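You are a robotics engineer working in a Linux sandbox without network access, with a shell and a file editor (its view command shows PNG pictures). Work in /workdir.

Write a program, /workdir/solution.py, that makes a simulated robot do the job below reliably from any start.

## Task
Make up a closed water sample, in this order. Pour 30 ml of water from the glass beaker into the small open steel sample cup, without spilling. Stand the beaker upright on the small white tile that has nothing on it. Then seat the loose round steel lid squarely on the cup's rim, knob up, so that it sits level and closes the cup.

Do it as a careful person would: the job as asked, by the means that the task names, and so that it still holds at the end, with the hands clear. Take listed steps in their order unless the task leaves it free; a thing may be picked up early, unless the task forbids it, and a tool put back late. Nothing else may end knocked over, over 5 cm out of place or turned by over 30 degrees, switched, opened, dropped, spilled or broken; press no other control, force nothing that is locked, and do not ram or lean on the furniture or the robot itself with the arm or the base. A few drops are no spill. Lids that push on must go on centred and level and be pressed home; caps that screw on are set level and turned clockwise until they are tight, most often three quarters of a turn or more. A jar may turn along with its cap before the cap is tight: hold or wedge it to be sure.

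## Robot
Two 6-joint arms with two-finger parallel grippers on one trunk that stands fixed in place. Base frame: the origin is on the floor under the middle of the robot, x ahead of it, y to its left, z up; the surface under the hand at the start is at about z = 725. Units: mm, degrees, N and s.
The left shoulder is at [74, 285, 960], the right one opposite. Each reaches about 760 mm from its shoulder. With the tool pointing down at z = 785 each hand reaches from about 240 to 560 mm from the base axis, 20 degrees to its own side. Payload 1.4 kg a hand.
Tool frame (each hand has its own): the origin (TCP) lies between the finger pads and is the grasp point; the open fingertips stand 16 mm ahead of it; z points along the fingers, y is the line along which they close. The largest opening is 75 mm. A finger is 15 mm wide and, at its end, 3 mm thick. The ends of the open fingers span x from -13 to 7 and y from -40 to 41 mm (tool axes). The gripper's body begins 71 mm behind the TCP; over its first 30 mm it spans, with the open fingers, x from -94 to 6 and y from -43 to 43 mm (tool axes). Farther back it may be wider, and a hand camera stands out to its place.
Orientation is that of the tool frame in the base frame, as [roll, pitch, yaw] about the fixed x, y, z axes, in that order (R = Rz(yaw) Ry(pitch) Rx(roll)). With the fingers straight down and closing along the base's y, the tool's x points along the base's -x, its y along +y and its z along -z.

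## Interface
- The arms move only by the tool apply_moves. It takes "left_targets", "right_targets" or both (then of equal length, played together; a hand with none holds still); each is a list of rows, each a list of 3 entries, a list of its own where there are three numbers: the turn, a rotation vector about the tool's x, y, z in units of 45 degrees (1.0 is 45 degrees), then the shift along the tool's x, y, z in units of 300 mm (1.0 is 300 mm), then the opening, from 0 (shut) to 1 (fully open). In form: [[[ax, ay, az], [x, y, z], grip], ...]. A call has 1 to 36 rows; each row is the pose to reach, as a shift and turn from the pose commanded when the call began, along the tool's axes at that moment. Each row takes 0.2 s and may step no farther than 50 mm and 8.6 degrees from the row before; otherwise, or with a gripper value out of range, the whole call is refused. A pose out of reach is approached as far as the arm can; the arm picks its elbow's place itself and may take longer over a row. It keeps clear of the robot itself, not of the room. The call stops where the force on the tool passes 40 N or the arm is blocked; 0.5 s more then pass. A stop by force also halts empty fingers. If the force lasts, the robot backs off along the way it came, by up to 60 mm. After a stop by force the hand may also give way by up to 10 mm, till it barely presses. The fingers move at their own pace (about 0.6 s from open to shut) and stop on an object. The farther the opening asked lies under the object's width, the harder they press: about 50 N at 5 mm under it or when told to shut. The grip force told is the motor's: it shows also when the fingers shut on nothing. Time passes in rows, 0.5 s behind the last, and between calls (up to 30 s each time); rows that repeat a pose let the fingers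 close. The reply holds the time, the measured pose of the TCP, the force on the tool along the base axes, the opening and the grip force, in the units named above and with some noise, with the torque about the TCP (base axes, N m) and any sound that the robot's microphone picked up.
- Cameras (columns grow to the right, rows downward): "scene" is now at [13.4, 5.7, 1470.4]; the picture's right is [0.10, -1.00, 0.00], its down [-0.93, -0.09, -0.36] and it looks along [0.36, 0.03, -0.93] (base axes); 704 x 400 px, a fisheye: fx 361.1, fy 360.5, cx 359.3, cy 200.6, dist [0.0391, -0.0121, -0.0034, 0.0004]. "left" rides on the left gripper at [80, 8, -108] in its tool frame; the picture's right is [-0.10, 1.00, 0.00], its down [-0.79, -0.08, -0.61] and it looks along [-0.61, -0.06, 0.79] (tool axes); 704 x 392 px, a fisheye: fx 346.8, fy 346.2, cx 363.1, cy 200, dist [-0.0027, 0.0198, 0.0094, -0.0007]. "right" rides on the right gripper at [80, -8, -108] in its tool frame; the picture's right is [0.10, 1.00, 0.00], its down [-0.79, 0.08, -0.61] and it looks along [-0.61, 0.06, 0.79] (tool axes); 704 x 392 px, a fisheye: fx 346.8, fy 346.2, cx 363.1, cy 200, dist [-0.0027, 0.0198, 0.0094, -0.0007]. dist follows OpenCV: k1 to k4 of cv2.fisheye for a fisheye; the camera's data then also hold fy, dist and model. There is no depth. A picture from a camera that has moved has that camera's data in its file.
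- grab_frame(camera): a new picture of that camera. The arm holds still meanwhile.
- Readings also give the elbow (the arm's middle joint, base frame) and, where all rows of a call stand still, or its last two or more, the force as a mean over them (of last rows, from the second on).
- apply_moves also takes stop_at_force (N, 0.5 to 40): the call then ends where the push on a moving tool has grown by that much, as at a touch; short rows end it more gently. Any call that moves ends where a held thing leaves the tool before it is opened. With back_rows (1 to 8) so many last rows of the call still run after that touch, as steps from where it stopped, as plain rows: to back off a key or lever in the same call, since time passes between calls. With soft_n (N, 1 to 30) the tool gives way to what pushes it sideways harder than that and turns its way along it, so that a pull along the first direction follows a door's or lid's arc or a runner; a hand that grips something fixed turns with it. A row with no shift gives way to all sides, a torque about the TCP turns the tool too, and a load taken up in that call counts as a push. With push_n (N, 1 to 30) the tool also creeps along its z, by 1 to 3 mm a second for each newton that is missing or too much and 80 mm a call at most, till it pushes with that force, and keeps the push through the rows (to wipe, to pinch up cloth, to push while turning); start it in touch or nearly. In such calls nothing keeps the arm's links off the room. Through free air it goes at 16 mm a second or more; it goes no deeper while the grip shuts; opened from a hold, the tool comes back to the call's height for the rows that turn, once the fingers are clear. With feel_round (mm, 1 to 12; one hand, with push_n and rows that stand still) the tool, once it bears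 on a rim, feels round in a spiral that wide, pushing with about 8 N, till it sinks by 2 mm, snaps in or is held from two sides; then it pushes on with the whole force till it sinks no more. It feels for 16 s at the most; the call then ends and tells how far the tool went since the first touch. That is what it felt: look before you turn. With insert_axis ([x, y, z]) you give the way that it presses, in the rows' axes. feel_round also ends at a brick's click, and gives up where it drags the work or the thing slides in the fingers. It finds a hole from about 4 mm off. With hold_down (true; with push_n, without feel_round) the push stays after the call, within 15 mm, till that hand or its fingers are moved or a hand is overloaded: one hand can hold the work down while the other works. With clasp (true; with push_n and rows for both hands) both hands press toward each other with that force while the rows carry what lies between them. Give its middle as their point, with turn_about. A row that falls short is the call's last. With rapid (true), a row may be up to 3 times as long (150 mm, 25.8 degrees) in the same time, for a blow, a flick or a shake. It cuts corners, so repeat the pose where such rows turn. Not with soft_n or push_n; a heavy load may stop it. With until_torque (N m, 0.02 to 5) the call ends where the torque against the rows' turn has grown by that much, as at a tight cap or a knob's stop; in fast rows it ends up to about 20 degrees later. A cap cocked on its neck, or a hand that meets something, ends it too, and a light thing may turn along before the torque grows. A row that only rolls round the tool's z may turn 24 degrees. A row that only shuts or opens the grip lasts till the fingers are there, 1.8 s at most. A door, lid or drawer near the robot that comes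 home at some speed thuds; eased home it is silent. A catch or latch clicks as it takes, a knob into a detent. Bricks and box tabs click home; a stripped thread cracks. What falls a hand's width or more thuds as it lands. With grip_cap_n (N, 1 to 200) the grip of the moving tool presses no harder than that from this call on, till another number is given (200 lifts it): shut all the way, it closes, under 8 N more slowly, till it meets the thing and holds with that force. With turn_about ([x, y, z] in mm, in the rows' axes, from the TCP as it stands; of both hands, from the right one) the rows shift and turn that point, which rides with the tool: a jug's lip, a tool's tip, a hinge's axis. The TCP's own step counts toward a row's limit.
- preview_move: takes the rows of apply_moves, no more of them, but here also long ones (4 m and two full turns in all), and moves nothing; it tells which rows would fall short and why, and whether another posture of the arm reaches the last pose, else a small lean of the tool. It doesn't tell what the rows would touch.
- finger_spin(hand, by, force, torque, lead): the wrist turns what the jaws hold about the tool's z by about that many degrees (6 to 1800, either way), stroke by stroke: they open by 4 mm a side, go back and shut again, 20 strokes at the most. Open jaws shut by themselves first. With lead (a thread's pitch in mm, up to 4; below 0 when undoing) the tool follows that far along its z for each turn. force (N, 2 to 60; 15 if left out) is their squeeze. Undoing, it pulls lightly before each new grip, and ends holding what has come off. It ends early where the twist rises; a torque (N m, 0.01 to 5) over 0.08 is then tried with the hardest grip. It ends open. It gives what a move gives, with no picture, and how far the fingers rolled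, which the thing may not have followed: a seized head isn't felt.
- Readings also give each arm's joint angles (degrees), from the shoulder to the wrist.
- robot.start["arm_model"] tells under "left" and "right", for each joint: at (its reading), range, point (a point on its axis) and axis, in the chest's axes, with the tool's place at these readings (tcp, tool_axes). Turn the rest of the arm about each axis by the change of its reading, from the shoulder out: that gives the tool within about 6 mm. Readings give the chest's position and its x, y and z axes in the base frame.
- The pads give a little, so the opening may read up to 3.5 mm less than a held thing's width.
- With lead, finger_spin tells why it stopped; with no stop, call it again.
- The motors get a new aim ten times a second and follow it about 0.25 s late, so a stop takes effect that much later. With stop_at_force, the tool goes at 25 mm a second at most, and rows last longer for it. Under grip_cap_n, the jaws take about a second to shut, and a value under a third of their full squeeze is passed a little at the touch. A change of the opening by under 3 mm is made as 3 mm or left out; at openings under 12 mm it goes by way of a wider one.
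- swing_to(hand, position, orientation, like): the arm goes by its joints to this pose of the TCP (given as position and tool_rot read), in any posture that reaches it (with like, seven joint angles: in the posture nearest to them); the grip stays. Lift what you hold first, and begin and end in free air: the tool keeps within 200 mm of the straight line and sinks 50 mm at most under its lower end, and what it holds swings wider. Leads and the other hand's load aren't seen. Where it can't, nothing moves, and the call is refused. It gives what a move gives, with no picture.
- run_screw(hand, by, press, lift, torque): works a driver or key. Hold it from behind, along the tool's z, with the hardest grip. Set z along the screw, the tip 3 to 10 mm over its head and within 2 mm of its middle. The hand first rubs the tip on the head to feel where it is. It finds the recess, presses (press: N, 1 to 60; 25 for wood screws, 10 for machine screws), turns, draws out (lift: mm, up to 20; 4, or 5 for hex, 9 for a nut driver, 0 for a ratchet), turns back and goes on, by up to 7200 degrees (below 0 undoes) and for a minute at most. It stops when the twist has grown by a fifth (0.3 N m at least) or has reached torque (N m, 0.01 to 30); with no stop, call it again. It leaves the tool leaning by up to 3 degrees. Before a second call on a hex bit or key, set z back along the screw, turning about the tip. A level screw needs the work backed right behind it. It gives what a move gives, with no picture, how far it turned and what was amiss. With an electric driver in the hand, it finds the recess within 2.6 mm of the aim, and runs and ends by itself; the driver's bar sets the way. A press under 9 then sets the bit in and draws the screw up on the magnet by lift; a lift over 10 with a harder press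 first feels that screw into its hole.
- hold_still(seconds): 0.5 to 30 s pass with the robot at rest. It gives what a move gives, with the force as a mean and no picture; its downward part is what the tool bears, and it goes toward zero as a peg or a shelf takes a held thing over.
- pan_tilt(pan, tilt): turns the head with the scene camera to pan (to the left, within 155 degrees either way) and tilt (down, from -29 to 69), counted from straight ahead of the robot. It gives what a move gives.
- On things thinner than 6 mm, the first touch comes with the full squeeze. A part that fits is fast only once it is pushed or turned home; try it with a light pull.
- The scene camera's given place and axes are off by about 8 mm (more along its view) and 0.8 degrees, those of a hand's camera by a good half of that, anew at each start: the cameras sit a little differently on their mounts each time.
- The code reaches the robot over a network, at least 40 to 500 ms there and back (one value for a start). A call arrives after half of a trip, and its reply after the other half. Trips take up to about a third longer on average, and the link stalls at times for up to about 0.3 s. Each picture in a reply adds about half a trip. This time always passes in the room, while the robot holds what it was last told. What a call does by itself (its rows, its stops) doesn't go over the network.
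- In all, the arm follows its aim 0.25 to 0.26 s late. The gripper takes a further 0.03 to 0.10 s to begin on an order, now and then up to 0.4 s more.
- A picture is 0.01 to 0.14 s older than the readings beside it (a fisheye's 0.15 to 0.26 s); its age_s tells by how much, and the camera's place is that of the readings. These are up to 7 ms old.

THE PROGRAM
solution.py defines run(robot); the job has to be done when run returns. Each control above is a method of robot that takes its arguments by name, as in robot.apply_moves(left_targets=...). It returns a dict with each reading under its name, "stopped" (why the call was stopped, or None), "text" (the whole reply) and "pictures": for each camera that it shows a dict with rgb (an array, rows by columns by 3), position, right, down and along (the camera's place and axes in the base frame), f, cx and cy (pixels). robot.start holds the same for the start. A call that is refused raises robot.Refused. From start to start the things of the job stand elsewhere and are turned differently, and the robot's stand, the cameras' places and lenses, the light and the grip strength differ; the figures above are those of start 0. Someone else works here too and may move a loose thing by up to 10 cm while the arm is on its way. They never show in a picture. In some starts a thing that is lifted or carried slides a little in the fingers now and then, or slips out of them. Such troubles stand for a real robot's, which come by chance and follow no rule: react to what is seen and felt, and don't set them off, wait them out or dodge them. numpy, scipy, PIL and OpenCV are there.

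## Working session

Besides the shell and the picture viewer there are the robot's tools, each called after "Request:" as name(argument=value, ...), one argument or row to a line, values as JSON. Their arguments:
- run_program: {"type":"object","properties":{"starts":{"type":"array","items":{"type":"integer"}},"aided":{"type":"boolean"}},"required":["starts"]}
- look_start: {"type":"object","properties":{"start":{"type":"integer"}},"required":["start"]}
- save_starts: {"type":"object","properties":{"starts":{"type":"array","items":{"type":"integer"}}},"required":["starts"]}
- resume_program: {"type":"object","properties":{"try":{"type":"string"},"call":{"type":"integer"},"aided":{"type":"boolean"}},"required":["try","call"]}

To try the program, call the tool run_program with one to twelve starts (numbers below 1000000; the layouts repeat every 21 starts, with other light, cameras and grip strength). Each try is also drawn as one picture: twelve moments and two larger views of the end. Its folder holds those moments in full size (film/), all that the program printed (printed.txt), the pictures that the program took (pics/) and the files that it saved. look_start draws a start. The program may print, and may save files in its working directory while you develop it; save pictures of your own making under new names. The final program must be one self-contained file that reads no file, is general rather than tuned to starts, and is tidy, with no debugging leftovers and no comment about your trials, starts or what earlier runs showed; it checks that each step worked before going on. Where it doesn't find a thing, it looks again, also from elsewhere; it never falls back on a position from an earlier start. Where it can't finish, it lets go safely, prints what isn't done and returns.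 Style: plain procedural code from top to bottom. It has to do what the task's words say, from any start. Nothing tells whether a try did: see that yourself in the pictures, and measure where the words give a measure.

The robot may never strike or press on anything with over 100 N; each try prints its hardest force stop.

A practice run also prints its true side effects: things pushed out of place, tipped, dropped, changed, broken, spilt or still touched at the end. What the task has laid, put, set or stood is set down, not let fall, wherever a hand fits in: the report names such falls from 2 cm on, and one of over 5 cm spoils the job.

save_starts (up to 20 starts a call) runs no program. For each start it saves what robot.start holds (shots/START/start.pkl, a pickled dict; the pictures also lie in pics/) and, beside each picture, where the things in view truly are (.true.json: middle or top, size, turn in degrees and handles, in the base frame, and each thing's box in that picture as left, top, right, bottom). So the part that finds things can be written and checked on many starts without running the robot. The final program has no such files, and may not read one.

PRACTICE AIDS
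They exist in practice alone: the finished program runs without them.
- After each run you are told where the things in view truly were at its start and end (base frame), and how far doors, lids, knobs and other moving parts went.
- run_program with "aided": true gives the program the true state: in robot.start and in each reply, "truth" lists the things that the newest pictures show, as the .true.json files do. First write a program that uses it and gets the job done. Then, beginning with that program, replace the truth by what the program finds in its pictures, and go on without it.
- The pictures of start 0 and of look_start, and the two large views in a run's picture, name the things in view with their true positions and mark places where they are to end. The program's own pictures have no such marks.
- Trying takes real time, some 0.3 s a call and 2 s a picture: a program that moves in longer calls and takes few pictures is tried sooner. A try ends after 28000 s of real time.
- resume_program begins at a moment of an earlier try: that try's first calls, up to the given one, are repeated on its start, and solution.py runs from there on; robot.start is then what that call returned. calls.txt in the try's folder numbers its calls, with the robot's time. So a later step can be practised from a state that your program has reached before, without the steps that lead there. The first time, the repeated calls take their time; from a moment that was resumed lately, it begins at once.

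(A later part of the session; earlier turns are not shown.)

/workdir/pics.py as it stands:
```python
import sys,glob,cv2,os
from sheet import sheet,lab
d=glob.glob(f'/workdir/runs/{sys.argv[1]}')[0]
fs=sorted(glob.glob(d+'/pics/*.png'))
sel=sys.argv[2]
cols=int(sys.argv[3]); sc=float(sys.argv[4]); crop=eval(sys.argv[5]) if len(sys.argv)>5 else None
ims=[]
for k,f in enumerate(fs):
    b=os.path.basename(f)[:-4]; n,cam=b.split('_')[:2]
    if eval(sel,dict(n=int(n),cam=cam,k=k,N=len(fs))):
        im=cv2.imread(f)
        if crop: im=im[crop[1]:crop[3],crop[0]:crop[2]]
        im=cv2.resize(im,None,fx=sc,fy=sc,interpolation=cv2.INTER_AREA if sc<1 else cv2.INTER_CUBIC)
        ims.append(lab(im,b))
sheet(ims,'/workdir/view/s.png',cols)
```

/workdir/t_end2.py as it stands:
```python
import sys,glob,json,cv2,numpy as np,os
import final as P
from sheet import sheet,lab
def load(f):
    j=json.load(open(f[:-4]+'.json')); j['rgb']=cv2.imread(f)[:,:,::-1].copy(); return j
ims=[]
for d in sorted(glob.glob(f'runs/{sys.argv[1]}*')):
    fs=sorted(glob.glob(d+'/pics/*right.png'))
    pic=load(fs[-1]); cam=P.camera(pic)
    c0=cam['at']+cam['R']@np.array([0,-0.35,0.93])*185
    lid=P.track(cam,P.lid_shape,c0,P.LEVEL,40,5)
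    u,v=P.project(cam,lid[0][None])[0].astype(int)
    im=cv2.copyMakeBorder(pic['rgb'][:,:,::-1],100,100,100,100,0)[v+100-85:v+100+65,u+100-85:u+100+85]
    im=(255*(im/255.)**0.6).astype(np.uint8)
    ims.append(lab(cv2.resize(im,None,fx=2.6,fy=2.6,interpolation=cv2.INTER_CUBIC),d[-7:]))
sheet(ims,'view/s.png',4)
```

View /workdir/view/s.png

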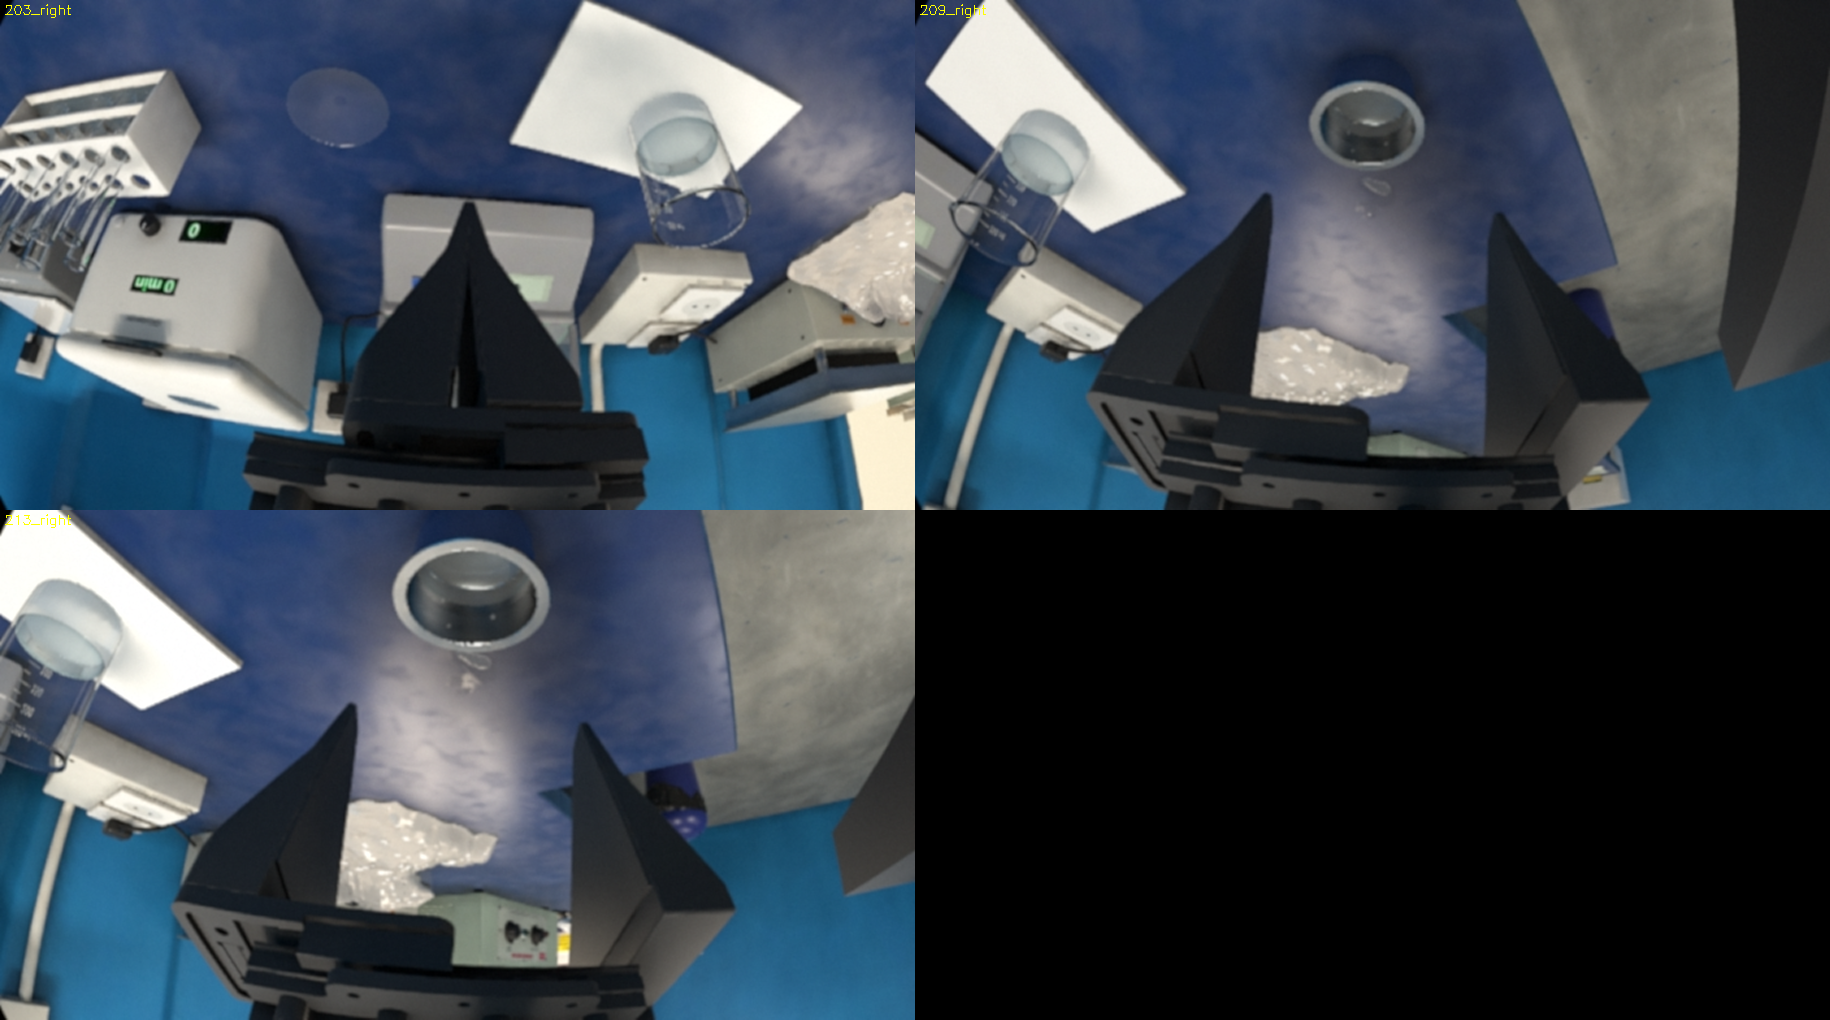

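Request:
run_program(
  starts=[64,65,66,67,68,69,70,71,72,73],
)

```text
start 64: the program ran to its end; ended at 459 s after 313 calls; force stops 0; side effects: none; picture: runs/040_start64/film.png
truly, at the start (base frame, mm): lab beaker middle [494.0, 205.0, 772.0], turned -107.0 degrees; steel sample cup middle [439.0, 44.0, 746.0], turned -56.0 degrees; small white tile middle [685.0, 3.0, 728.0], turned -87.0 degrees; flat cup lid middle [431.0, -223.0, 737.0], turned 128.0 degrees; sixth sample cup rim top [439.0, 44.0, 766.0], turned -171.0 degrees
truly, at the end (base frame, mm): lab beaker middle [681.0, 20.0, 778.0], turned 90.0 degrees; steel sample cup middle [439.0, 44.0, 746.0], turned -56.0 degrees; small white tile middle [685.0, 3.0, 728.0], turned -87.0 degrees; flat cup lid middle [439.0, 44.0, 776.0], turned 157.0 degrees; sixth sample cup rim top [439.0, 44.0, 766.0], turned -171.0 degrees
truly, parts that move: top drawer slides from 0 (shut) to 455 (open) mm: 0 at the start, 0 to 0 on the way, 0 at the end; lab balance tare button slides from 0 (shut) to 2 (open) mm: -0 at the start, -0 to -0 on the way, -0 at the end; lab balance side door slides from 0 (shut) to 108 (open) mm: 0 at the start, 0 to 0 on the way, 0 at the end; second drawer slides from 0 (shut) to 455 (open) mm: 0 at the start, 0 to 0 on the way, 0 at the end; third drawer slides from 0 (shut) to 455 (open) mm: 0 at the start, 0 to 0 on the way, 0 at the end
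pour: the beaker slid in the fingers
Done: 31 ml in the closed cup, the beaker on the tile.

start 65: the program ran to its end; ended at 273 s after 239 calls; force stops 0; side effects: none; picture: runs/040_start65/film.png
truly, at the start (base frame, mm): lab beaker middle [364.0, 92.0, 772.0], turned 56.0 degrees; steel sample cup middle [416.0, -163.0, 746.0], turned -116.0 degrees; small white tile middle [580.0, -168.0, 728.0], turned -96.0 degrees; flat cup lid middle [315.0, -360.0, 737.0], turned 108.0 degrees; sixth sample cup rim top [416.0, -163.0, 766.0], turned 129.0 degrees; test tube middle [565.0, -512.0, 804.0], turned 161.0 degrees; watch glass middle [590.0, -360.0, 730.0], turned -90.0 degrees; test tube middle [566.0, -543.0, 804.0], turned 161.0 degrees
truly, at the end (base frame, mm): lab beaker middle [578.0, -152.0, 778.0], turned 83.0 degrees; steel sample cup middle [414.0, -164.0, 746.0], turned -116.0 degrees; small white tile middle [580.0, -168.0, 728.0], turned -96.0 degrees; flat cup lid middle [413.0, -164.0, 776.0], turned 150.0 degrees; sixth sample cup rim top [414.0, -164.0, 766.0], turned 129.0 degrees; test tube middle [565.0, -512.0, 804.0], turned 161.0 degrees; test tube middle [566.0, -543.0, 804.0], turned 161.0 degrees; test tube middle [568.0, -573.0, 804.0], turned 161.0 degrees; test tube middle [600.0, -541.0, 804.0], turned 147.0 degrees; test tube middle [575.0, -633.0, 804.0], turned 110.0 degrees; watch glass middle [590.0, -360.0, 730.0], turned -90.0 degrees; test tube middle [606.0, -601.0, 804.0], turned 111.0 degrees; test tube rack middle [590.0, -590.0, 762.0], turned -87.0 degrees
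truly, parts that move: lab balance tare button slides from 0 (shut) to 2 (open) mm: -0 at the start, -0 to -0 on the way, -0 at the end; top drawer slides from 0 (shut) to 455 (open) mm: 0 at the start, 0 to 0 on the way, 0 at the end; second drawer slides from 0 (shut) to 455 (open) mm: 0 at the start, 0 to 0 on the way, 0 at the end
close_cup: the lid isn't where it was
Done: 29 ml in the closed cup, the beaker on the tile.

start 66: the program ran to its end; ended at 419 s after 236 calls; force stops 0; side effects: none; picture: runs/040_start66/film.png
truly, at the start (base frame, mm): lab beaker middle [397.0, 41.0, 772.0], turned 139.0 degrees; steel sample cup middle [332.0, -82.0, 746.0], turned 178.0 degrees; small white tile middle [530.0, -112.0, 728.0], turned 175.0 degrees; flat cup lid middle [451.0, -265.0, 737.0], turned 60.0 degrees; sixth sample cup rim top [332.0, -82.0, 766.0], turned 63.0 degrees; napkin pack middle [669.0, 323.0, 776.0], turned -81.0 degrees
truly, at the end (base frame, mm): lab beaker middle [529.0, -114.0, 778.0], turned 84.0 degrees; steel sample cup middle [332.0, -82.0, 746.0], turned 178.0 degrees; small white tile middle [530.0, -112.0, 728.0], turned 175.0 degrees; flat cup lid middle [332.0, -82.0, 776.0], turned 99.0 degrees; sixth sample cup rim top [332.0, -82.0, 766.0], turned 63.0 degrees; test tube middle [565.0, -513.0, 804.0], turned 161.0 degrees; test tube middle [566.0, -543.0, 804.0], turned 161.0 degrees; test tube middle [568.0, -573.0, 804.0], turned 161.0 degrees; test tube middle [600.0, -541.0, 804.0], turned 147.0 degrees; test tube middle [575.0, -633.0, 804.0], turned 110.0 degrees; watch glass middle [590.0, -360.0, 730.0], turned -90.0 degrees; test tube middle [606.0, -601.0, 804.0], turned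 111.0 degrees; test tube rack middle [590.0, -590.0, 762.0], turned -87.0 degrees
truly, parts that move: top drawer slides from 0 (shut) to 455 (open) mm: 0 at the start, 0 to 0 on the way, 0 at the end; lab balance tare button slides from 0 (shut) to 2 (open) mm: -0 at the start, -0 to -0 on the way, -0 at the end; second drawer slides from 0 (shut) to 455 (open) mm: 0 at the start, 0 to 0 on the way, 0 at the end; hot plate dial turns from 0 (shut) to 270 (open) degrees: 0 at the start, 0 to 0 on the way, 0 at the end; third drawer slides from 0 (shut) to 455 (open) mm: 0 at the start, 0 to 0 on the way, 0 at the end
Done: 30 ml in the closed cup, the beaker on the tile.

start 67: the program ran to its end; ended at 243 s after 202 calls; force stops 0; side effects: none; picture: runs/040_start67/film.png
truly, at the start (base frame, mm): lab beaker middle [374.0, 124.0, 772.0], turned 72.0 degrees; steel sample cup middle [327.0, -49.0, 746.0], turned -49.0 degrees; small white tile middle [540.0, -40.0, 728.0], turned 82.0 degrees; flat cup lid middle [283.0, -153.0, 737.0], turned 93.0 degrees; sixth sample cup rim top [327.0, -49.0, 766.0], turned -164.0 degrees; watch glass middle [540.0, -260.0, 730.0], turned -90.0 degrees; test tube middle [515.0, -413.0, 804.0], turned 161.0 degrees; test tube middle [516.0, -443.0, 804.0], turned 161.0 degrees; test tube middle [550.0, -441.0, 804.0], turned 147.0 degrees; test tube middle [518.0, -473.0, 804.0], turned 161.0 degrees
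truly, at the end (base frame, mm): lab beaker middle [545.0, -38.0, 778.0], turned 91.0 degrees; steel sample cup middle [328.0, -49.0, 746.0], turned -50.0 degrees; small white tile middle [540.0, -40.0, 728.0], turned 82.0 degrees; flat cup lid middle [329.0, -48.0, 776.0], turned 75.0 degrees; sixth sample cup rim top [328.0, -49.0, 766.0], turned -165.0 degrees; test tube middle [515.0, -413.0, 804.0], turned 161.0 degrees; test tube middle [516.0, -443.0, 804.0], turned 161.0 degrees; test tube middle [518.0, -473.0, 804.0], turned 161.0 degrees; test tube middle [525.0, -533.0, 804.0], turned 110.0 degrees; test tube middle [550.0, -441.0, 804.0], turned 147.0 degrees; test tube middle [556.0, -501.0, 804.0], turned 111.0 degrees; test tube rack middle [540.0, -490.0, 762.0], turned -87.0 degrees; test tube middle [557.0, -561.0, 804.0], turned 147.0 degrees; watch glass middle [540.0, -260.0, 730.0], turned -90.0 degrees
truly, parts that move: second drawer slides from 0 (shut) to 455 (open) mm: 0 at the start, 0 to 0 on the way, 0 at the end; lab balance side door slides from 0 (shut) to 108 (open) mm: 0 at the start, 0 to 0 on the way, 0 at the end; lab balance tare button slides from 0 (shut) to 2 (open) mm: -0 at the start, -0 to -0 on the way, -0 at the end; hot plate dial turns from 0 (shut) to 270 (open) degrees: 0 at the start, 0 to 0 on the way, 0 at the end; top drawer slides from 0 (shut) to 455 (open) mm: 0 at the start, 0 to 0 on the way, 0 at the end
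Done: 32 ml in the closed cup, the beaker on the tile.

start 68: the program ran to its end; ended at 289 s after 222 calls; force stops 0; side effects: none; picture: runs/040_start68/film.png
truly, at the start (base frame, mm): lab beaker middle [280.0, 260.0, 772.0], turned -47.0 degrees; steel sample cup middle [330.0, -5.0, 746.0], turned 115.0 degrees; small white tile middle [556.0, -19.0, 728.0], turned -89.0 degrees; flat cup lid middle [447.0, -208.0, 737.0], turned 21.0 degrees; sixth sample cup rim top [330.0, -5.0, 766.0], turned 0.0 degrees; watch glass middle [540.0, -260.0, 730.0], turned -90.0 degrees; test tube middle [515.0, -413.0, 804.0], turned 161.0 degrees; test tube middle [516.0, -443.0, 804.0], turned 161.0 degrees; test tube middle [550.0, -441.0, 804.0], turned 147.0 degrees; test tube middle [518.0, -473.0, 804.0], turned 161.0 degrees
truly, at the end (base frame, mm): lab beaker middle [560.0, -18.0, 778.0], turned 98.0 degrees; steel sample cup middle [330.0, -5.0, 746.0], turned 115.0 degrees; small white tile middle [556.0, -19.0, 728.0], turned -89.0 degrees; flat cup lid middle [330.0, -5.0, 776.0], turned 60.0 degrees; sixth sample cup rim top [330.0, -5.0, 766.0], turned 0.0 degrees; test tube middle [515.0, -413.0, 804.0], turned 161.0 degrees; test tube middle [516.0, -443.0, 804.0], turned 161.0 degrees; test tube middle [518.0, -473.0, 804.0], turned 161.0 degrees; test tube middle [525.0, -533.0, 804.0], turned 110.0 degrees; test tube middle [550.0, -441.0, 804.0], turned 147.0 degrees; test tube middle [556.0, -501.0, 804.0], turned 111.0 degrees; test tube rack middle [540.0, -490.0, 762.0], turned -87.0 degrees; test tube middle [557.0, -561.0, 804.0], turned 147.0 degrees; watch glass middle [540.0, -260.0, 730.0], turned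 -90.0 degrees; napkin pack middle [619.0, 423.0, 776.0], turned -81.0 degrees
truly, parts that move: lab balance side door slides from 0 (shut) to 108 (open) mm: 0 at the start, 0 to 0 on the way, 0 at the end; second drawer slides from 0 (shut) to 455 (open) mm: 0 at the start, 0 to 0 on the way, 0 at the end; lab balance tare button slides from 0 (shut) to 2 (open) mm: -0 at the start, -0 to -0 on the way, -0 at the end; hot plate dial turns from 0 (shut) to 270 (open) degrees: 0 at the start, 0 to 0 on the way, 0 at the end; centrifuge speed knob turns from 0 (shut) to 270 (open) degrees: 0 at the start, 0 to 0 on the way, 0 at the end
Done: 29 ml in the closed cup, the beaker on the tile.

start 69: the program ran to its end; ended at 362 s after 221 calls; force stops 0; side effects: none; picture: runs/040_start69/film.png
truly, at the start (base frame, mm): lab beaker middle [427.0, 213.0, 772.0], turned 130.0 degrees; steel sample cup middle [416.0, 17.0, 746.0], turned -43.0 degrees; small white tile middle [554.0, -133.0, 728.0], turned -87.0 degrees; flat cup lid middle [338.0, -290.0, 737.0], turned -159.0 degrees; sixth sample cup rim top [416.0, 17.0, 766.0], turned -158.0 degrees; watch glass middle [540.0, -310.0, 730.0], turned -90.0 degrees; napkin pack middle [619.0, 373.0, 776.0], turned -81.0 degrees; test tube middle [515.0, -463.0, 804.0], turned 161.0 degrees
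truly, at the end (base frame, mm): lab beaker middle [554.0, -134.0, 778.0], turned 117.0 degrees; steel sample cup middle [416.0, 17.0, 746.0], turned -43.0 degrees; small white tile middle [554.0, -133.0, 728.0], turned -87.0 degrees; flat cup lid middle [416.0, 16.0, 776.0], turned -66.0 degrees; sixth sample cup rim top [416.0, 17.0, 766.0], turned -158.0 degrees; test tube middle [515.0, -463.0, 804.0], turned 161.0 degrees; test tube middle [516.0, -493.0, 804.0], turned 161.0 degrees; test tube middle [518.0, -523.0, 804.0], turned 161.0 degrees; test tube middle [550.0, -491.0, 804.0], turned 147.0 degrees; test tube middle [525.0, -583.0, 804.0], turned 110.0 degrees; test tube middle [556.0, -551.0, 804.0], turned 111.0 degrees; test tube rack middle [540.0, -540.0, 762.0], turned -87.0 degrees; test tube middle [557.0, -611.0, 804.0], turned 147.0 degrees; watch glass middle [540.0, -310.0, 730.0], turned -90.0 degrees; napkin pack middle [619.0, 373.0, 776.0], turned -81.0 degrees
truly, parts that move: hot plate dial turns from 0 (shut) to 270 (open) degrees: 0 at the start, 0 to 0 on the way, 0 at the end; lab balance tare button slides from 0 (shut) to 2 (open) mm: -0 at the start, -0 to -0 on the way, -0 at the end; lab balance side door slides from 0 (shut) to 108 (open) mm: 0 at the start, 0 to 0 on the way, 0 at the end; centrifuge speed knob turns from 0 (shut) to 270 (open) degrees: 0 at the start, 0 to 0 on the way, 0 at the end; second drawer slides from 0 (shut) to 455 (open) mm: 0 at the start, 0 to 0 on the way, 0 at the end; top drawer slides from 0 (shut) to 455 (open) mm: 0 at the start, 0 to 0 on the way, 0 at the end; third drawer slides from 0 (shut) to 455 (open) mm: 0 at the start, 0 to 0 on the way, 0 at the end
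close_cup: the lid isn't where it was
Done: 30 ml in the closed cup, the beaker on the tile.

start 70: the program ran to its end; ended at 370 s after 269 calls; force stops 0; side effects: none; picture: runs/040_start70/film.png
truly, at the start (base frame, mm): lab beaker middle [395.0, 176.0, 772.0], turned -106.0 degrees; steel sample cup middle [353.0, -41.0, 746.0], turned 48.0 degrees; small white tile middle [673.0, 45.0, 728.0], turned -11.0 degrees; flat cup lid middle [435.0, -291.0, 737.0], turned -172.0 degrees; sixth sample cup rim top [353.0, -41.0, 766.0], turned -67.0 degrees
truly, at the end (base frame, mm): lab beaker middle [674.0, 43.0, 778.0], turned 102.0 degrees; steel sample cup middle [353.0, -41.0, 746.0], turned 48.0 degrees; small white tile middle [673.0, 45.0, 728.0], turned -11.0 degrees; flat cup lid middle [352.0, -41.0, 776.0], turned -132.0 degrees; sixth sample cup rim top [353.0, -41.0, 766.0], turned -67.0 degrees; test tube middle [615.0, -463.0, 804.0], turned 161.0 degrees; test tube middle [616.0, -493.0, 804.0], turned 161.0 degrees; test tube middle [618.0, -523.0, 804.0], turned 161.0 degrees; test tube middle [650.0, -491.0, 804.0], turned 147.0 degrees; test tube middle [625.0, -583.0, 804.0], turned 110.0 degrees
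truly, parts that move: top drawer slides from 0 (shut) to 455 (open) mm: 0 at the start, 0 to 0 on the way, 0 at the end; lab balance tare button slides from 0 (shut) to 2 (open) mm: -0 at the start, -0 to -0 on the way, -0 at the end; hot plate dial turns from 0 (shut) to 270 (open) degrees: 0 at the start, 0 to 0 on the way, 0 at the end; lab balance side door slides from 0 (shut) to 108 (open) mm: 0 at the start, 0 to 0 on the way, 0 at the end; second drawer slides from 0 (shut) to 455 (open) mm: 0 at the start, 0 to 0 on the way, 0 at the end
Done: 29 ml in the closed cup, the beaker on the tile.

start 71: the program ran to its end; ended at 319 s after 223 calls; force stops 0; side effects: none; picture: runs/040_start71/film.png
truly, at the start (base frame, mm): lab beaker middle [518.0, 42.0, 772.0], turned 95.0 degrees; steel sample cup middle [398.0, -140.0, 746.0], turned -47.0 degrees; small white tile middle [592.0, -178.0, 728.0], turned -78.0 degrees; flat cup lid middle [450.0, -380.0, 737.0], turned 47.0 degrees; sixth sample cup rim top [398.0, -140.0, 766.0], turned -162.0 degrees; test tube middle [565.0, -513.0, 804.0], turned 161.0 degrees; watch glass middle [590.0, -360.0, 730.0], turned -90.0 degrees; test tube middle [566.0, -543.0, 804.0], turned 161.0 degrees; test tube middle [568.0, -573.0, 804.0], turned 161.0 degrees; test tube middle [600.0, -541.0, 804.0], turned 147.0 degrees; top drawer middle [501.0, -425.0, 616.0], slid to 0.0 (shut 0.0, open 455.0); napkin pack middle [669.0, 323.0, 776.0], turned -81.0 degrees
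truly, at the end (base frame, mm): lab beaker middle [562.0, -137.0, 778.0], turned 95.0 degrees; steel sample cup middle [399.0, -140.0, 746.0], turned -47.0 degrees; small white tile middle [592.0, -178.0, 728.0], turned -78.0 degrees; flat cup lid middle [399.0, -141.0, 776.0], turned 89.0 degrees; sixth sample cup rim top [399.0, -140.0, 766.0], turned -162.0 degrees; test tube middle [565.0, -513.0, 804.0], turned 161.0 degrees; test tube middle [566.0, -543.0, 804.0], turned 161.0 degrees; test tube middle [568.0, -573.0, 804.0], turned 161.0 degrees; test tube middle [600.0, -541.0, 804.0], turned 147.0 degrees; test tube middle [575.0, -633.0, 804.0], turned 110.0 degrees; watch glass middle [590.0, -360.0, 730.0], turned -90.0 degrees; test tube middle [606.0, -601.0, 804.0], turned 111.0 degrees; test tube rack middle [590.0, -590.0, 762.0], turned -87.0 degrees
truly, parts that move: top drawer slides from 0 (shut) to 455 (open) mm: 0 at the start, 0 to 0 on the way, 0 at the end; lab balance tare button slides from 0 (shut) to 2 (open) mm: -0 at the start, -0 to -0 on the way, -0 at the end; hot plate dial turns from 0 (shut) to 270 (open) degrees: 0 at the start, 0 to 0 on the way, 0 at the end; second drawer slides from 0 (shut) to 455 (open) mm: 0 at the start, 0 to 0 on the way, 0 at the end; centrifuge speed knob turns from 0 (shut) to 270 (open) degrees: 0 at the start, 0 to 0 on the way, 0 at the end
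Done: 32 ml in the closed cup, the beaker on the tile.

start 72: the program ran to its end; ended at 453 s after 361 calls; force stops 0; side effects: none; picture: runs/040_start72/film.png
truly, at the start (base frame, mm): lab beaker middle [369.0, 9.0, 772.0], turned -116.0 degrees; steel sample cup middle [484.0, -182.0, 746.0], turned 123.0 degrees; small white tile middle [613.0, -140.0, 728.0], turned -90.0 degrees; flat cup lid middle [470.0, -282.0, 737.0], turned 0.0 degrees; sixth sample cup rim top [484.0, -182.0, 766.0], turned 8.0 degrees; test tube middle [565.0, -513.0, 804.0], turned 161.0 degrees; watch glass middle [590.0, -360.0, 730.0], turned -90.0 degrees; test tube middle [566.0, -543.0, 804.0], turned 161.0 degrees
truly, at the end (base frame, mm): lab beaker middle [609.0, -127.0, 778.0], turned 91.0 degrees; steel sample cup middle [484.0, -182.0, 746.0], turned 123.0 degrees; small white tile middle [613.0, -140.0, 728.0], turned -90.0 degrees; flat cup lid middle [484.0, -182.0, 776.0], turned 13.0 degrees; sixth sample cup rim top [484.0, -182.0, 766.0], turned 8.0 degrees; test tube middle [565.0, -513.0, 804.0], turned 161.0 degrees; test tube middle [566.0, -543.0, 804.0], turned 161.0 degrees; test tube middle [568.0, -573.0, 804.0], turned 161.0 degrees; test tube middle [600.0, -541.0, 804.0], turned 147.0 degrees; test tube middle [575.0, -633.0, 804.0], turned 110.0 degrees; watch glass middle [590.0, -360.0, 730.0], turned -90.0 degrees; test tube middle [606.0, -601.0, 804.0], turned 111.0 degrees; test tube rack middle [590.0, -590.0, 762.0], turned -87.0 degrees
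truly, parts that move: top drawer slides from 0 (shut) to 455 (open) mm: 0 at the start, 0 to 0 on the way, 0 at the end; lab balance side door slides from 0 (shut) to 108 (open) mm: 0 at the start, 0 to 0 on the way, 0 at the end; lab balance tare button slides from 0 (shut) to 2 (open) mm: -0 at the start, -0 to -0 on the way, -0 at the end; second drawer slides from 0 (shut) to 455 (open) mm: 0 at the start, 0 to 0 on the way, 0 at the end
pour: the left arm was stopped: stopped in row 6 (left hand): the held thing left the tool; the commanded pose is now the measured one
pour: the left arm was stopped: stopped in row 9 (left hand): the held thing left the tool; the commanded pose is now the measured one
pour: the right arm was stopped: stopped in row 1 (left hand): the held thing left the tool; the commanded pose is now the measured one
Done: 30 ml in the closed cup, the beaker on the tile.

start 73: the program ran to its end; ended at 339 s after 252 calls; force stops 0; side effects: none; picture: runs/040_start73/film.png
truly, at the start (base frame, mm): lab beaker middle [504.0, 83.0, 772.0], turned -115.0 degrees; steel sample cup middle [356.0, -82.0, 746.0], turned -104.0 degrees; small white tile middle [522.0, -88.0, 728.0], turned 13.0 degrees; flat cup lid middle [490.0, -288.0, 737.0], turned -114.0 degrees; sixth sample cup rim top [356.0, -82.0, 766.0], turned 141.0 degrees; napkin pack middle [669.0, 323.0, 776.0], turned -81.0 degrees
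truly, at the end (base frame, mm): lab beaker middle [520.0, -95.0, 778.0], turned 85.0 degrees; steel sample cup middle [356.0, -82.0, 746.0], turned -104.0 degrees; small white tile middle [522.0, -88.0, 728.0], turned 13.0 degrees; flat cup lid middle [355.0, -82.0, 776.0], turned -78.0 degrees; sixth sample cup rim top [356.0, -82.0, 766.0], turned 141.0 degrees; test tube middle [565.0, -513.0, 804.0], turned 161.0 degrees; test tube middle [566.0, -543.0, 804.0], turned 161.0 degrees; test tube middle [568.0, -573.0, 804.0], turned 161.0 degrees; test tube middle [600.0, -541.0, 804.0], turned 147.0 degrees; test tube middle [575.0, -633.0, 804.0], turned 110.0 degrees; watch glass middle [590.0, -360.0, 730.0], turned -90.0 degrees; test tube middle [606.0, -601.0, 804.0], turned 111.0 degrees; test tube rack middle [590.0, -590.0, 762.0], turned -87.0 degrees
truly, parts that move: hot plate dial turns from 0 (shut) to 270 (open) degrees: 0 at the start, 0 to 0 on the way, 0 at the end; top drawer slides from 0 (shut) to 455 (open) mm: 0 at the start, 0 to 0 on the way, 0 at the end; second drawer slides from 0 (shut) to 455 (open) mm: 0 at the start, 0 to 0 on the way, 0 at the end; lab balance tare button slides from 0 (shut) to 2 (open) mm: -0 at the start, -0 to -0 on the way, -0 at the end
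Done: 30 ml in the closed cup, the beaker on the tile.
```

```bash
cd /workdir; cat runs/040_start72/calls.txt | awk '{printf "%s:%s:%s ", $1,$2,substr($4,1,2)}' | cut -c1-3500; echo; ls runs/040_start72/pics/*.png | xargs -n1 basename | sed 's/.png//' | tr '\n' ' '; ls runs/040_start72/film; python3 t_end2.py 040; cp view/s.png view/lids040.png
```

```text
1:2.0:ap 2:2.2:gr 3:6.7:ap 4:6.8:gr 5:8.7:pa 6:8.8:gr 7:14.1:pa 8:14.2:gr 9:17.1:pa 10:17.3:gr 11:18.6:pr 12:23.1:ap 13:24.7:ho 14:24.8:gr 15:27.0:gr 16:29.7:pr 17:31.8:ap 18:33.4:ho 19:33.5:gr 20:35.9:pr 21:40.8:ap 22:41.9:ap 23:42.0:gr 24:44.5:ap 25:45.3:ap 26:45.5:gr 27:47.5:ap 28:48.3:ap 29:49.2:ap 30:50.0:ap 31:50.1:gr 32:51.6:ap 33:52.5:ap 34:53.3:ap 35:53.5:gr 36:55.3:ap 37:56.2:ap 38:57.0:ap 39:58.7:ap 40:60.1:ap 41:61.3:ap 42:61.4:gr 43:65.0:ap 44:65.8:ap 45:66.0:gr 46:68.2:ap 47:69.0:ap 48:70.7:ap 49:76.1:ap 50:76.3:gr 51:76.7:pr 52:81.2:ap 53:82.8:ho 54:82.9:gr 55:85.2:gr 56:87.5:pr 57:89.5:ap 58:91.1:ho 59:91.3:gr 60:93.7:pr 61:98.0:ap 62:98.8:ap 63:99.0:gr 64:101.6:ap 65:102.4:ap 66:103.3:ap 67:104.2:ap 68:104.3:gr 69:106.1:ap 70:107.2:ap 71:108.0:ap 72:108.9:ap 73:109.0:gr 74:110.5:ap 75:111.3:ap 76:111.5:gr 77:113.4:ap 78:114.2:ap 79:115.1:ap 80:116.7:ap 81:118.2:ap 82:119.2:ap 83:119.4:gr 84:129.6:ap 85:132.4:ap 86:132.6:gr 87:135.5:ap 88:136.5:ap 89:139.6:ap 90:141.2:ap 91:144.1:ap 92:144.2:pr 93:148.3:ap 94:149.9:ho 95:150.1:gr 96:152.1:gr 97:154.5:pr 98:156.6:ap 99:158.2:ho 100:158.4:gr 101:160.7:pr 102:163.3:ap 103:163.5:gr 104:166.4:ap 105:167.3:ap 106:167.4:gr 107:169.1:ap 108:169.9:ap 109:170.8:ap 110:170.9:gr 111:172.3:ap 112:173.2:ap 113:174.0:ap 114:174.9:ap 115:175.0:gr 116:176.9:ap 117:177.8:ap 118:178.6:ap 119:180.3:ap 120:183.2:ap 121:183.8:ap 122:184.7:ap 123:184.8:gr 124:187.2:ap 125:188.1:ap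 126:189.6:ap 127:194.0:ap 128:194.1:gr 129:194.7:pr 130:199.1:ap 131:200.8:ho 132:200.9:gr 133:203.1:gr 134:205.4:pr 135:207.6:ap 136:209.2:ho 137:209.4:gr 138:211.6:pr 139:214.9:ap 140:215.0:gr 141:217.8:ap 142:218.7:ap 143:218.8:gr 144:220.2:ap 145:221.0:ap 146:221.9:ap 147:222.7:ap 148:222.9:gr 149:224.2:ap 150:225.1:ap 151:225.9:ap 152:226.8:ap 153:226.9:gr 154:228.4:ap 155:229.3:ap 156:230.1:ap 157:231.8:ap 158:234.2:ap 159:235.3:ap 160:236.2:ap 161:236.3:gr 162:239.5:ap 163:239.6:pr 164:239.8:pr 165:239.9:pr 166:240.1:pr 167:240.2:pr 168:240.3:pr 169:240.5:pr 170:240.6:pr 171:240.8:pr 172:240.9:pr 173:241.0:pr 174:241.2:pr 175:241.3:pr 176:241.5:pr 177:241.6:pr 178:241.7:pr 179:241.9:pr 180:242.0:pr 181:242.2:pr 182:242.3:pr 183:242.5:pr 184:246.1:ap 185:247.4:ap 186:247.5:pr 187:251.4:ap 188:252.2:ap 189:253.8:ho 190:254.0:gr 191:258.3:gr 192:263.0:ap 193:264.2:ap 194:264.3:gr 195:268.4:ap 196:268.5:gr 197:270.1:ap 198:270.9:ap 199:271.1:gr 200:272.7:ap 201:272.8:gr 202:273.4:pr 203:275.4:ap 204:275.5:gr 205:276.8:ap 206:276.9:gr 207:278.2:ap 208:278.4:gr 209:279.6:ap 210:279.8:gr 211:281.1:ap 212:281.2:gr 213:282.5:ap 214:282.6:gr 215:283.9:ap 216:284.1:gr 217:285.4:ap 218:285.5:gr 219:286.5:ap 220:286.7:gr 221:287.8:ap 222:287.9:gr 223:289.1:ap 224:289.3:gr 225:290.5:ap 226:290.7:gr 227:291.9:ap 228:292.1:gr 229:293.3:ap 230:293.5:gr 231:294.6:ap 232:294.8:gr 233:296.0:ap 234:296.1:gr 235:297.4:ap 236:297.6:gr 237:298.9:ap 238:299.0:gr 239:300.0:ap 240:300.1:gr 241:301.2:ap 242:301.3:gr 243:302.5:ap 244:302.6:gr 245:303.7:ap 246:303.8:gr 247:304.8:ap 248:304.9:gr 249:306.0:ap 250:306.2:gr 251:308.4:ap 252:311.1:ho 253:311.2:gr 254:317.7:ap 255:323.5:ap 256:323.6:gr 257:326.3:ap 258:326.4:pr 259:329.3:ap 260:330.1:ap 261:331.8:ho 262:331.9:gr 263:332.3:pr 264:332.4:pr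 265:332.6:pr 266:332.7:pr 267:332.8:pr 268:333.0:pr 269:339.0:ap 270:340.1:ap 271:340.2:gr 272:342.0:pr 273:342.2:pr 274:343.4:ap 275:344.3:ap 276:344.4:gr 277:344.9:pr 278:345.0:pr 279:345.9:ap 280:346.0:gr 281:349.5:ap 282:349.6:gr 283:351.5:a

000_left 000_right 000_scene 002_right 005_left 007_scene 010_scene 012_scene 017_left 018_left 023_left 029_left 032_left 038_left 043_left 051_left 055_right 062_left 067_left 068_left 073_left 079_left 085_left 090_left 094_left 102_left 106_left 117_left 118_left 123_left 127_left 130_left 135_left 140_left 149_right 155_left 159_left 160_left 165_left 168_left 172_left 177_left 182_left 191_left 221_right 222_left 226_right 228_right 231_right 234_right 237_right 239_right 241_right 243_right 245_right 247_right 249_right 251_right 253_right 256_right 258_right 260_right 262_right 264_right 266_right 268_right 270_right 272_right 274_right 276_right 278_right 281_right 283_right 285_right 288_right 292_left 298_right 307_right 313_right 317_right 319_right 325_right 330_right 334_right 339_right 346_right 350_right 354_right 359_right 364_right 365_right 369_right 373_right 379_right 383_right 387_right 391_right 399_right 00_0s.png
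01_14s.png
02_36s.png
03_65s.png
04_87s.png
05_110s.png
06_144s.png
07_180s.png
08_230s.png
09_304s.png
10_384s.png
11_453s.png
```

View /workdir/runs/040_start72/film.png

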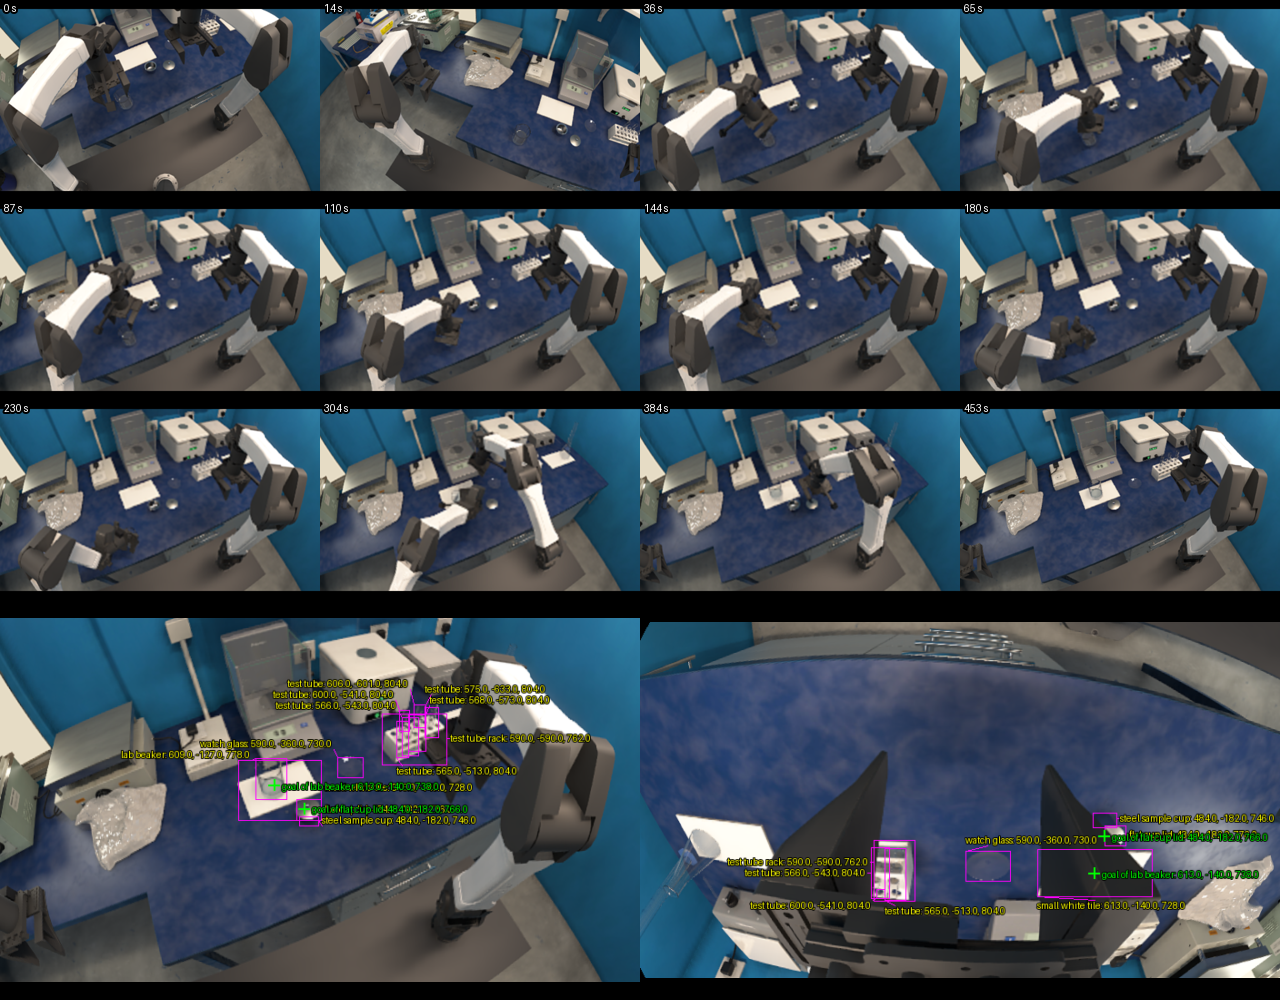

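```bash
cd /workdir; python3 pics.py 040_start72 "cam=='left' and 40<n<225" 5 0.55; sed -n '76,92p;116,128p' runs/040_start72/calls.txt | tr '\n' ';'
```

```text
76 111.5 s grab_frame;77 113.4 s apply_moves;78 114.2 s apply_moves;79 115.1 s apply_moves;80 116.7 s apply_moves;81 118.2 s apply_moves;82 119.2 s apply_moves;83 119.4 s grab_frame;84 129.6 s apply_moves;85 132.4 s apply_moves;86 132.6 s grab_frame;87 135.5 s apply_moves;88 136.5 s apply_moves;89 139.6 s apply_moves;90 141.2 s apply_moves;91 144.1 s apply_moves;92 144.2 s preview_move;116 176.9 s apply_moves;117 177.8 s apply_moves;118 178.6 s apply_moves;119 180.3 s apply_moves;120 183.2 s apply_moves;121 183.8 s apply_moves;122 184.7 s apply_moves;123 184.8 s grab_frame;124 187.2 s apply_moves;125 188.1 s apply_moves;126 189.6 s apply_moves;127 194.0 s apply_moves;128 194.1 s grab_frame;
```

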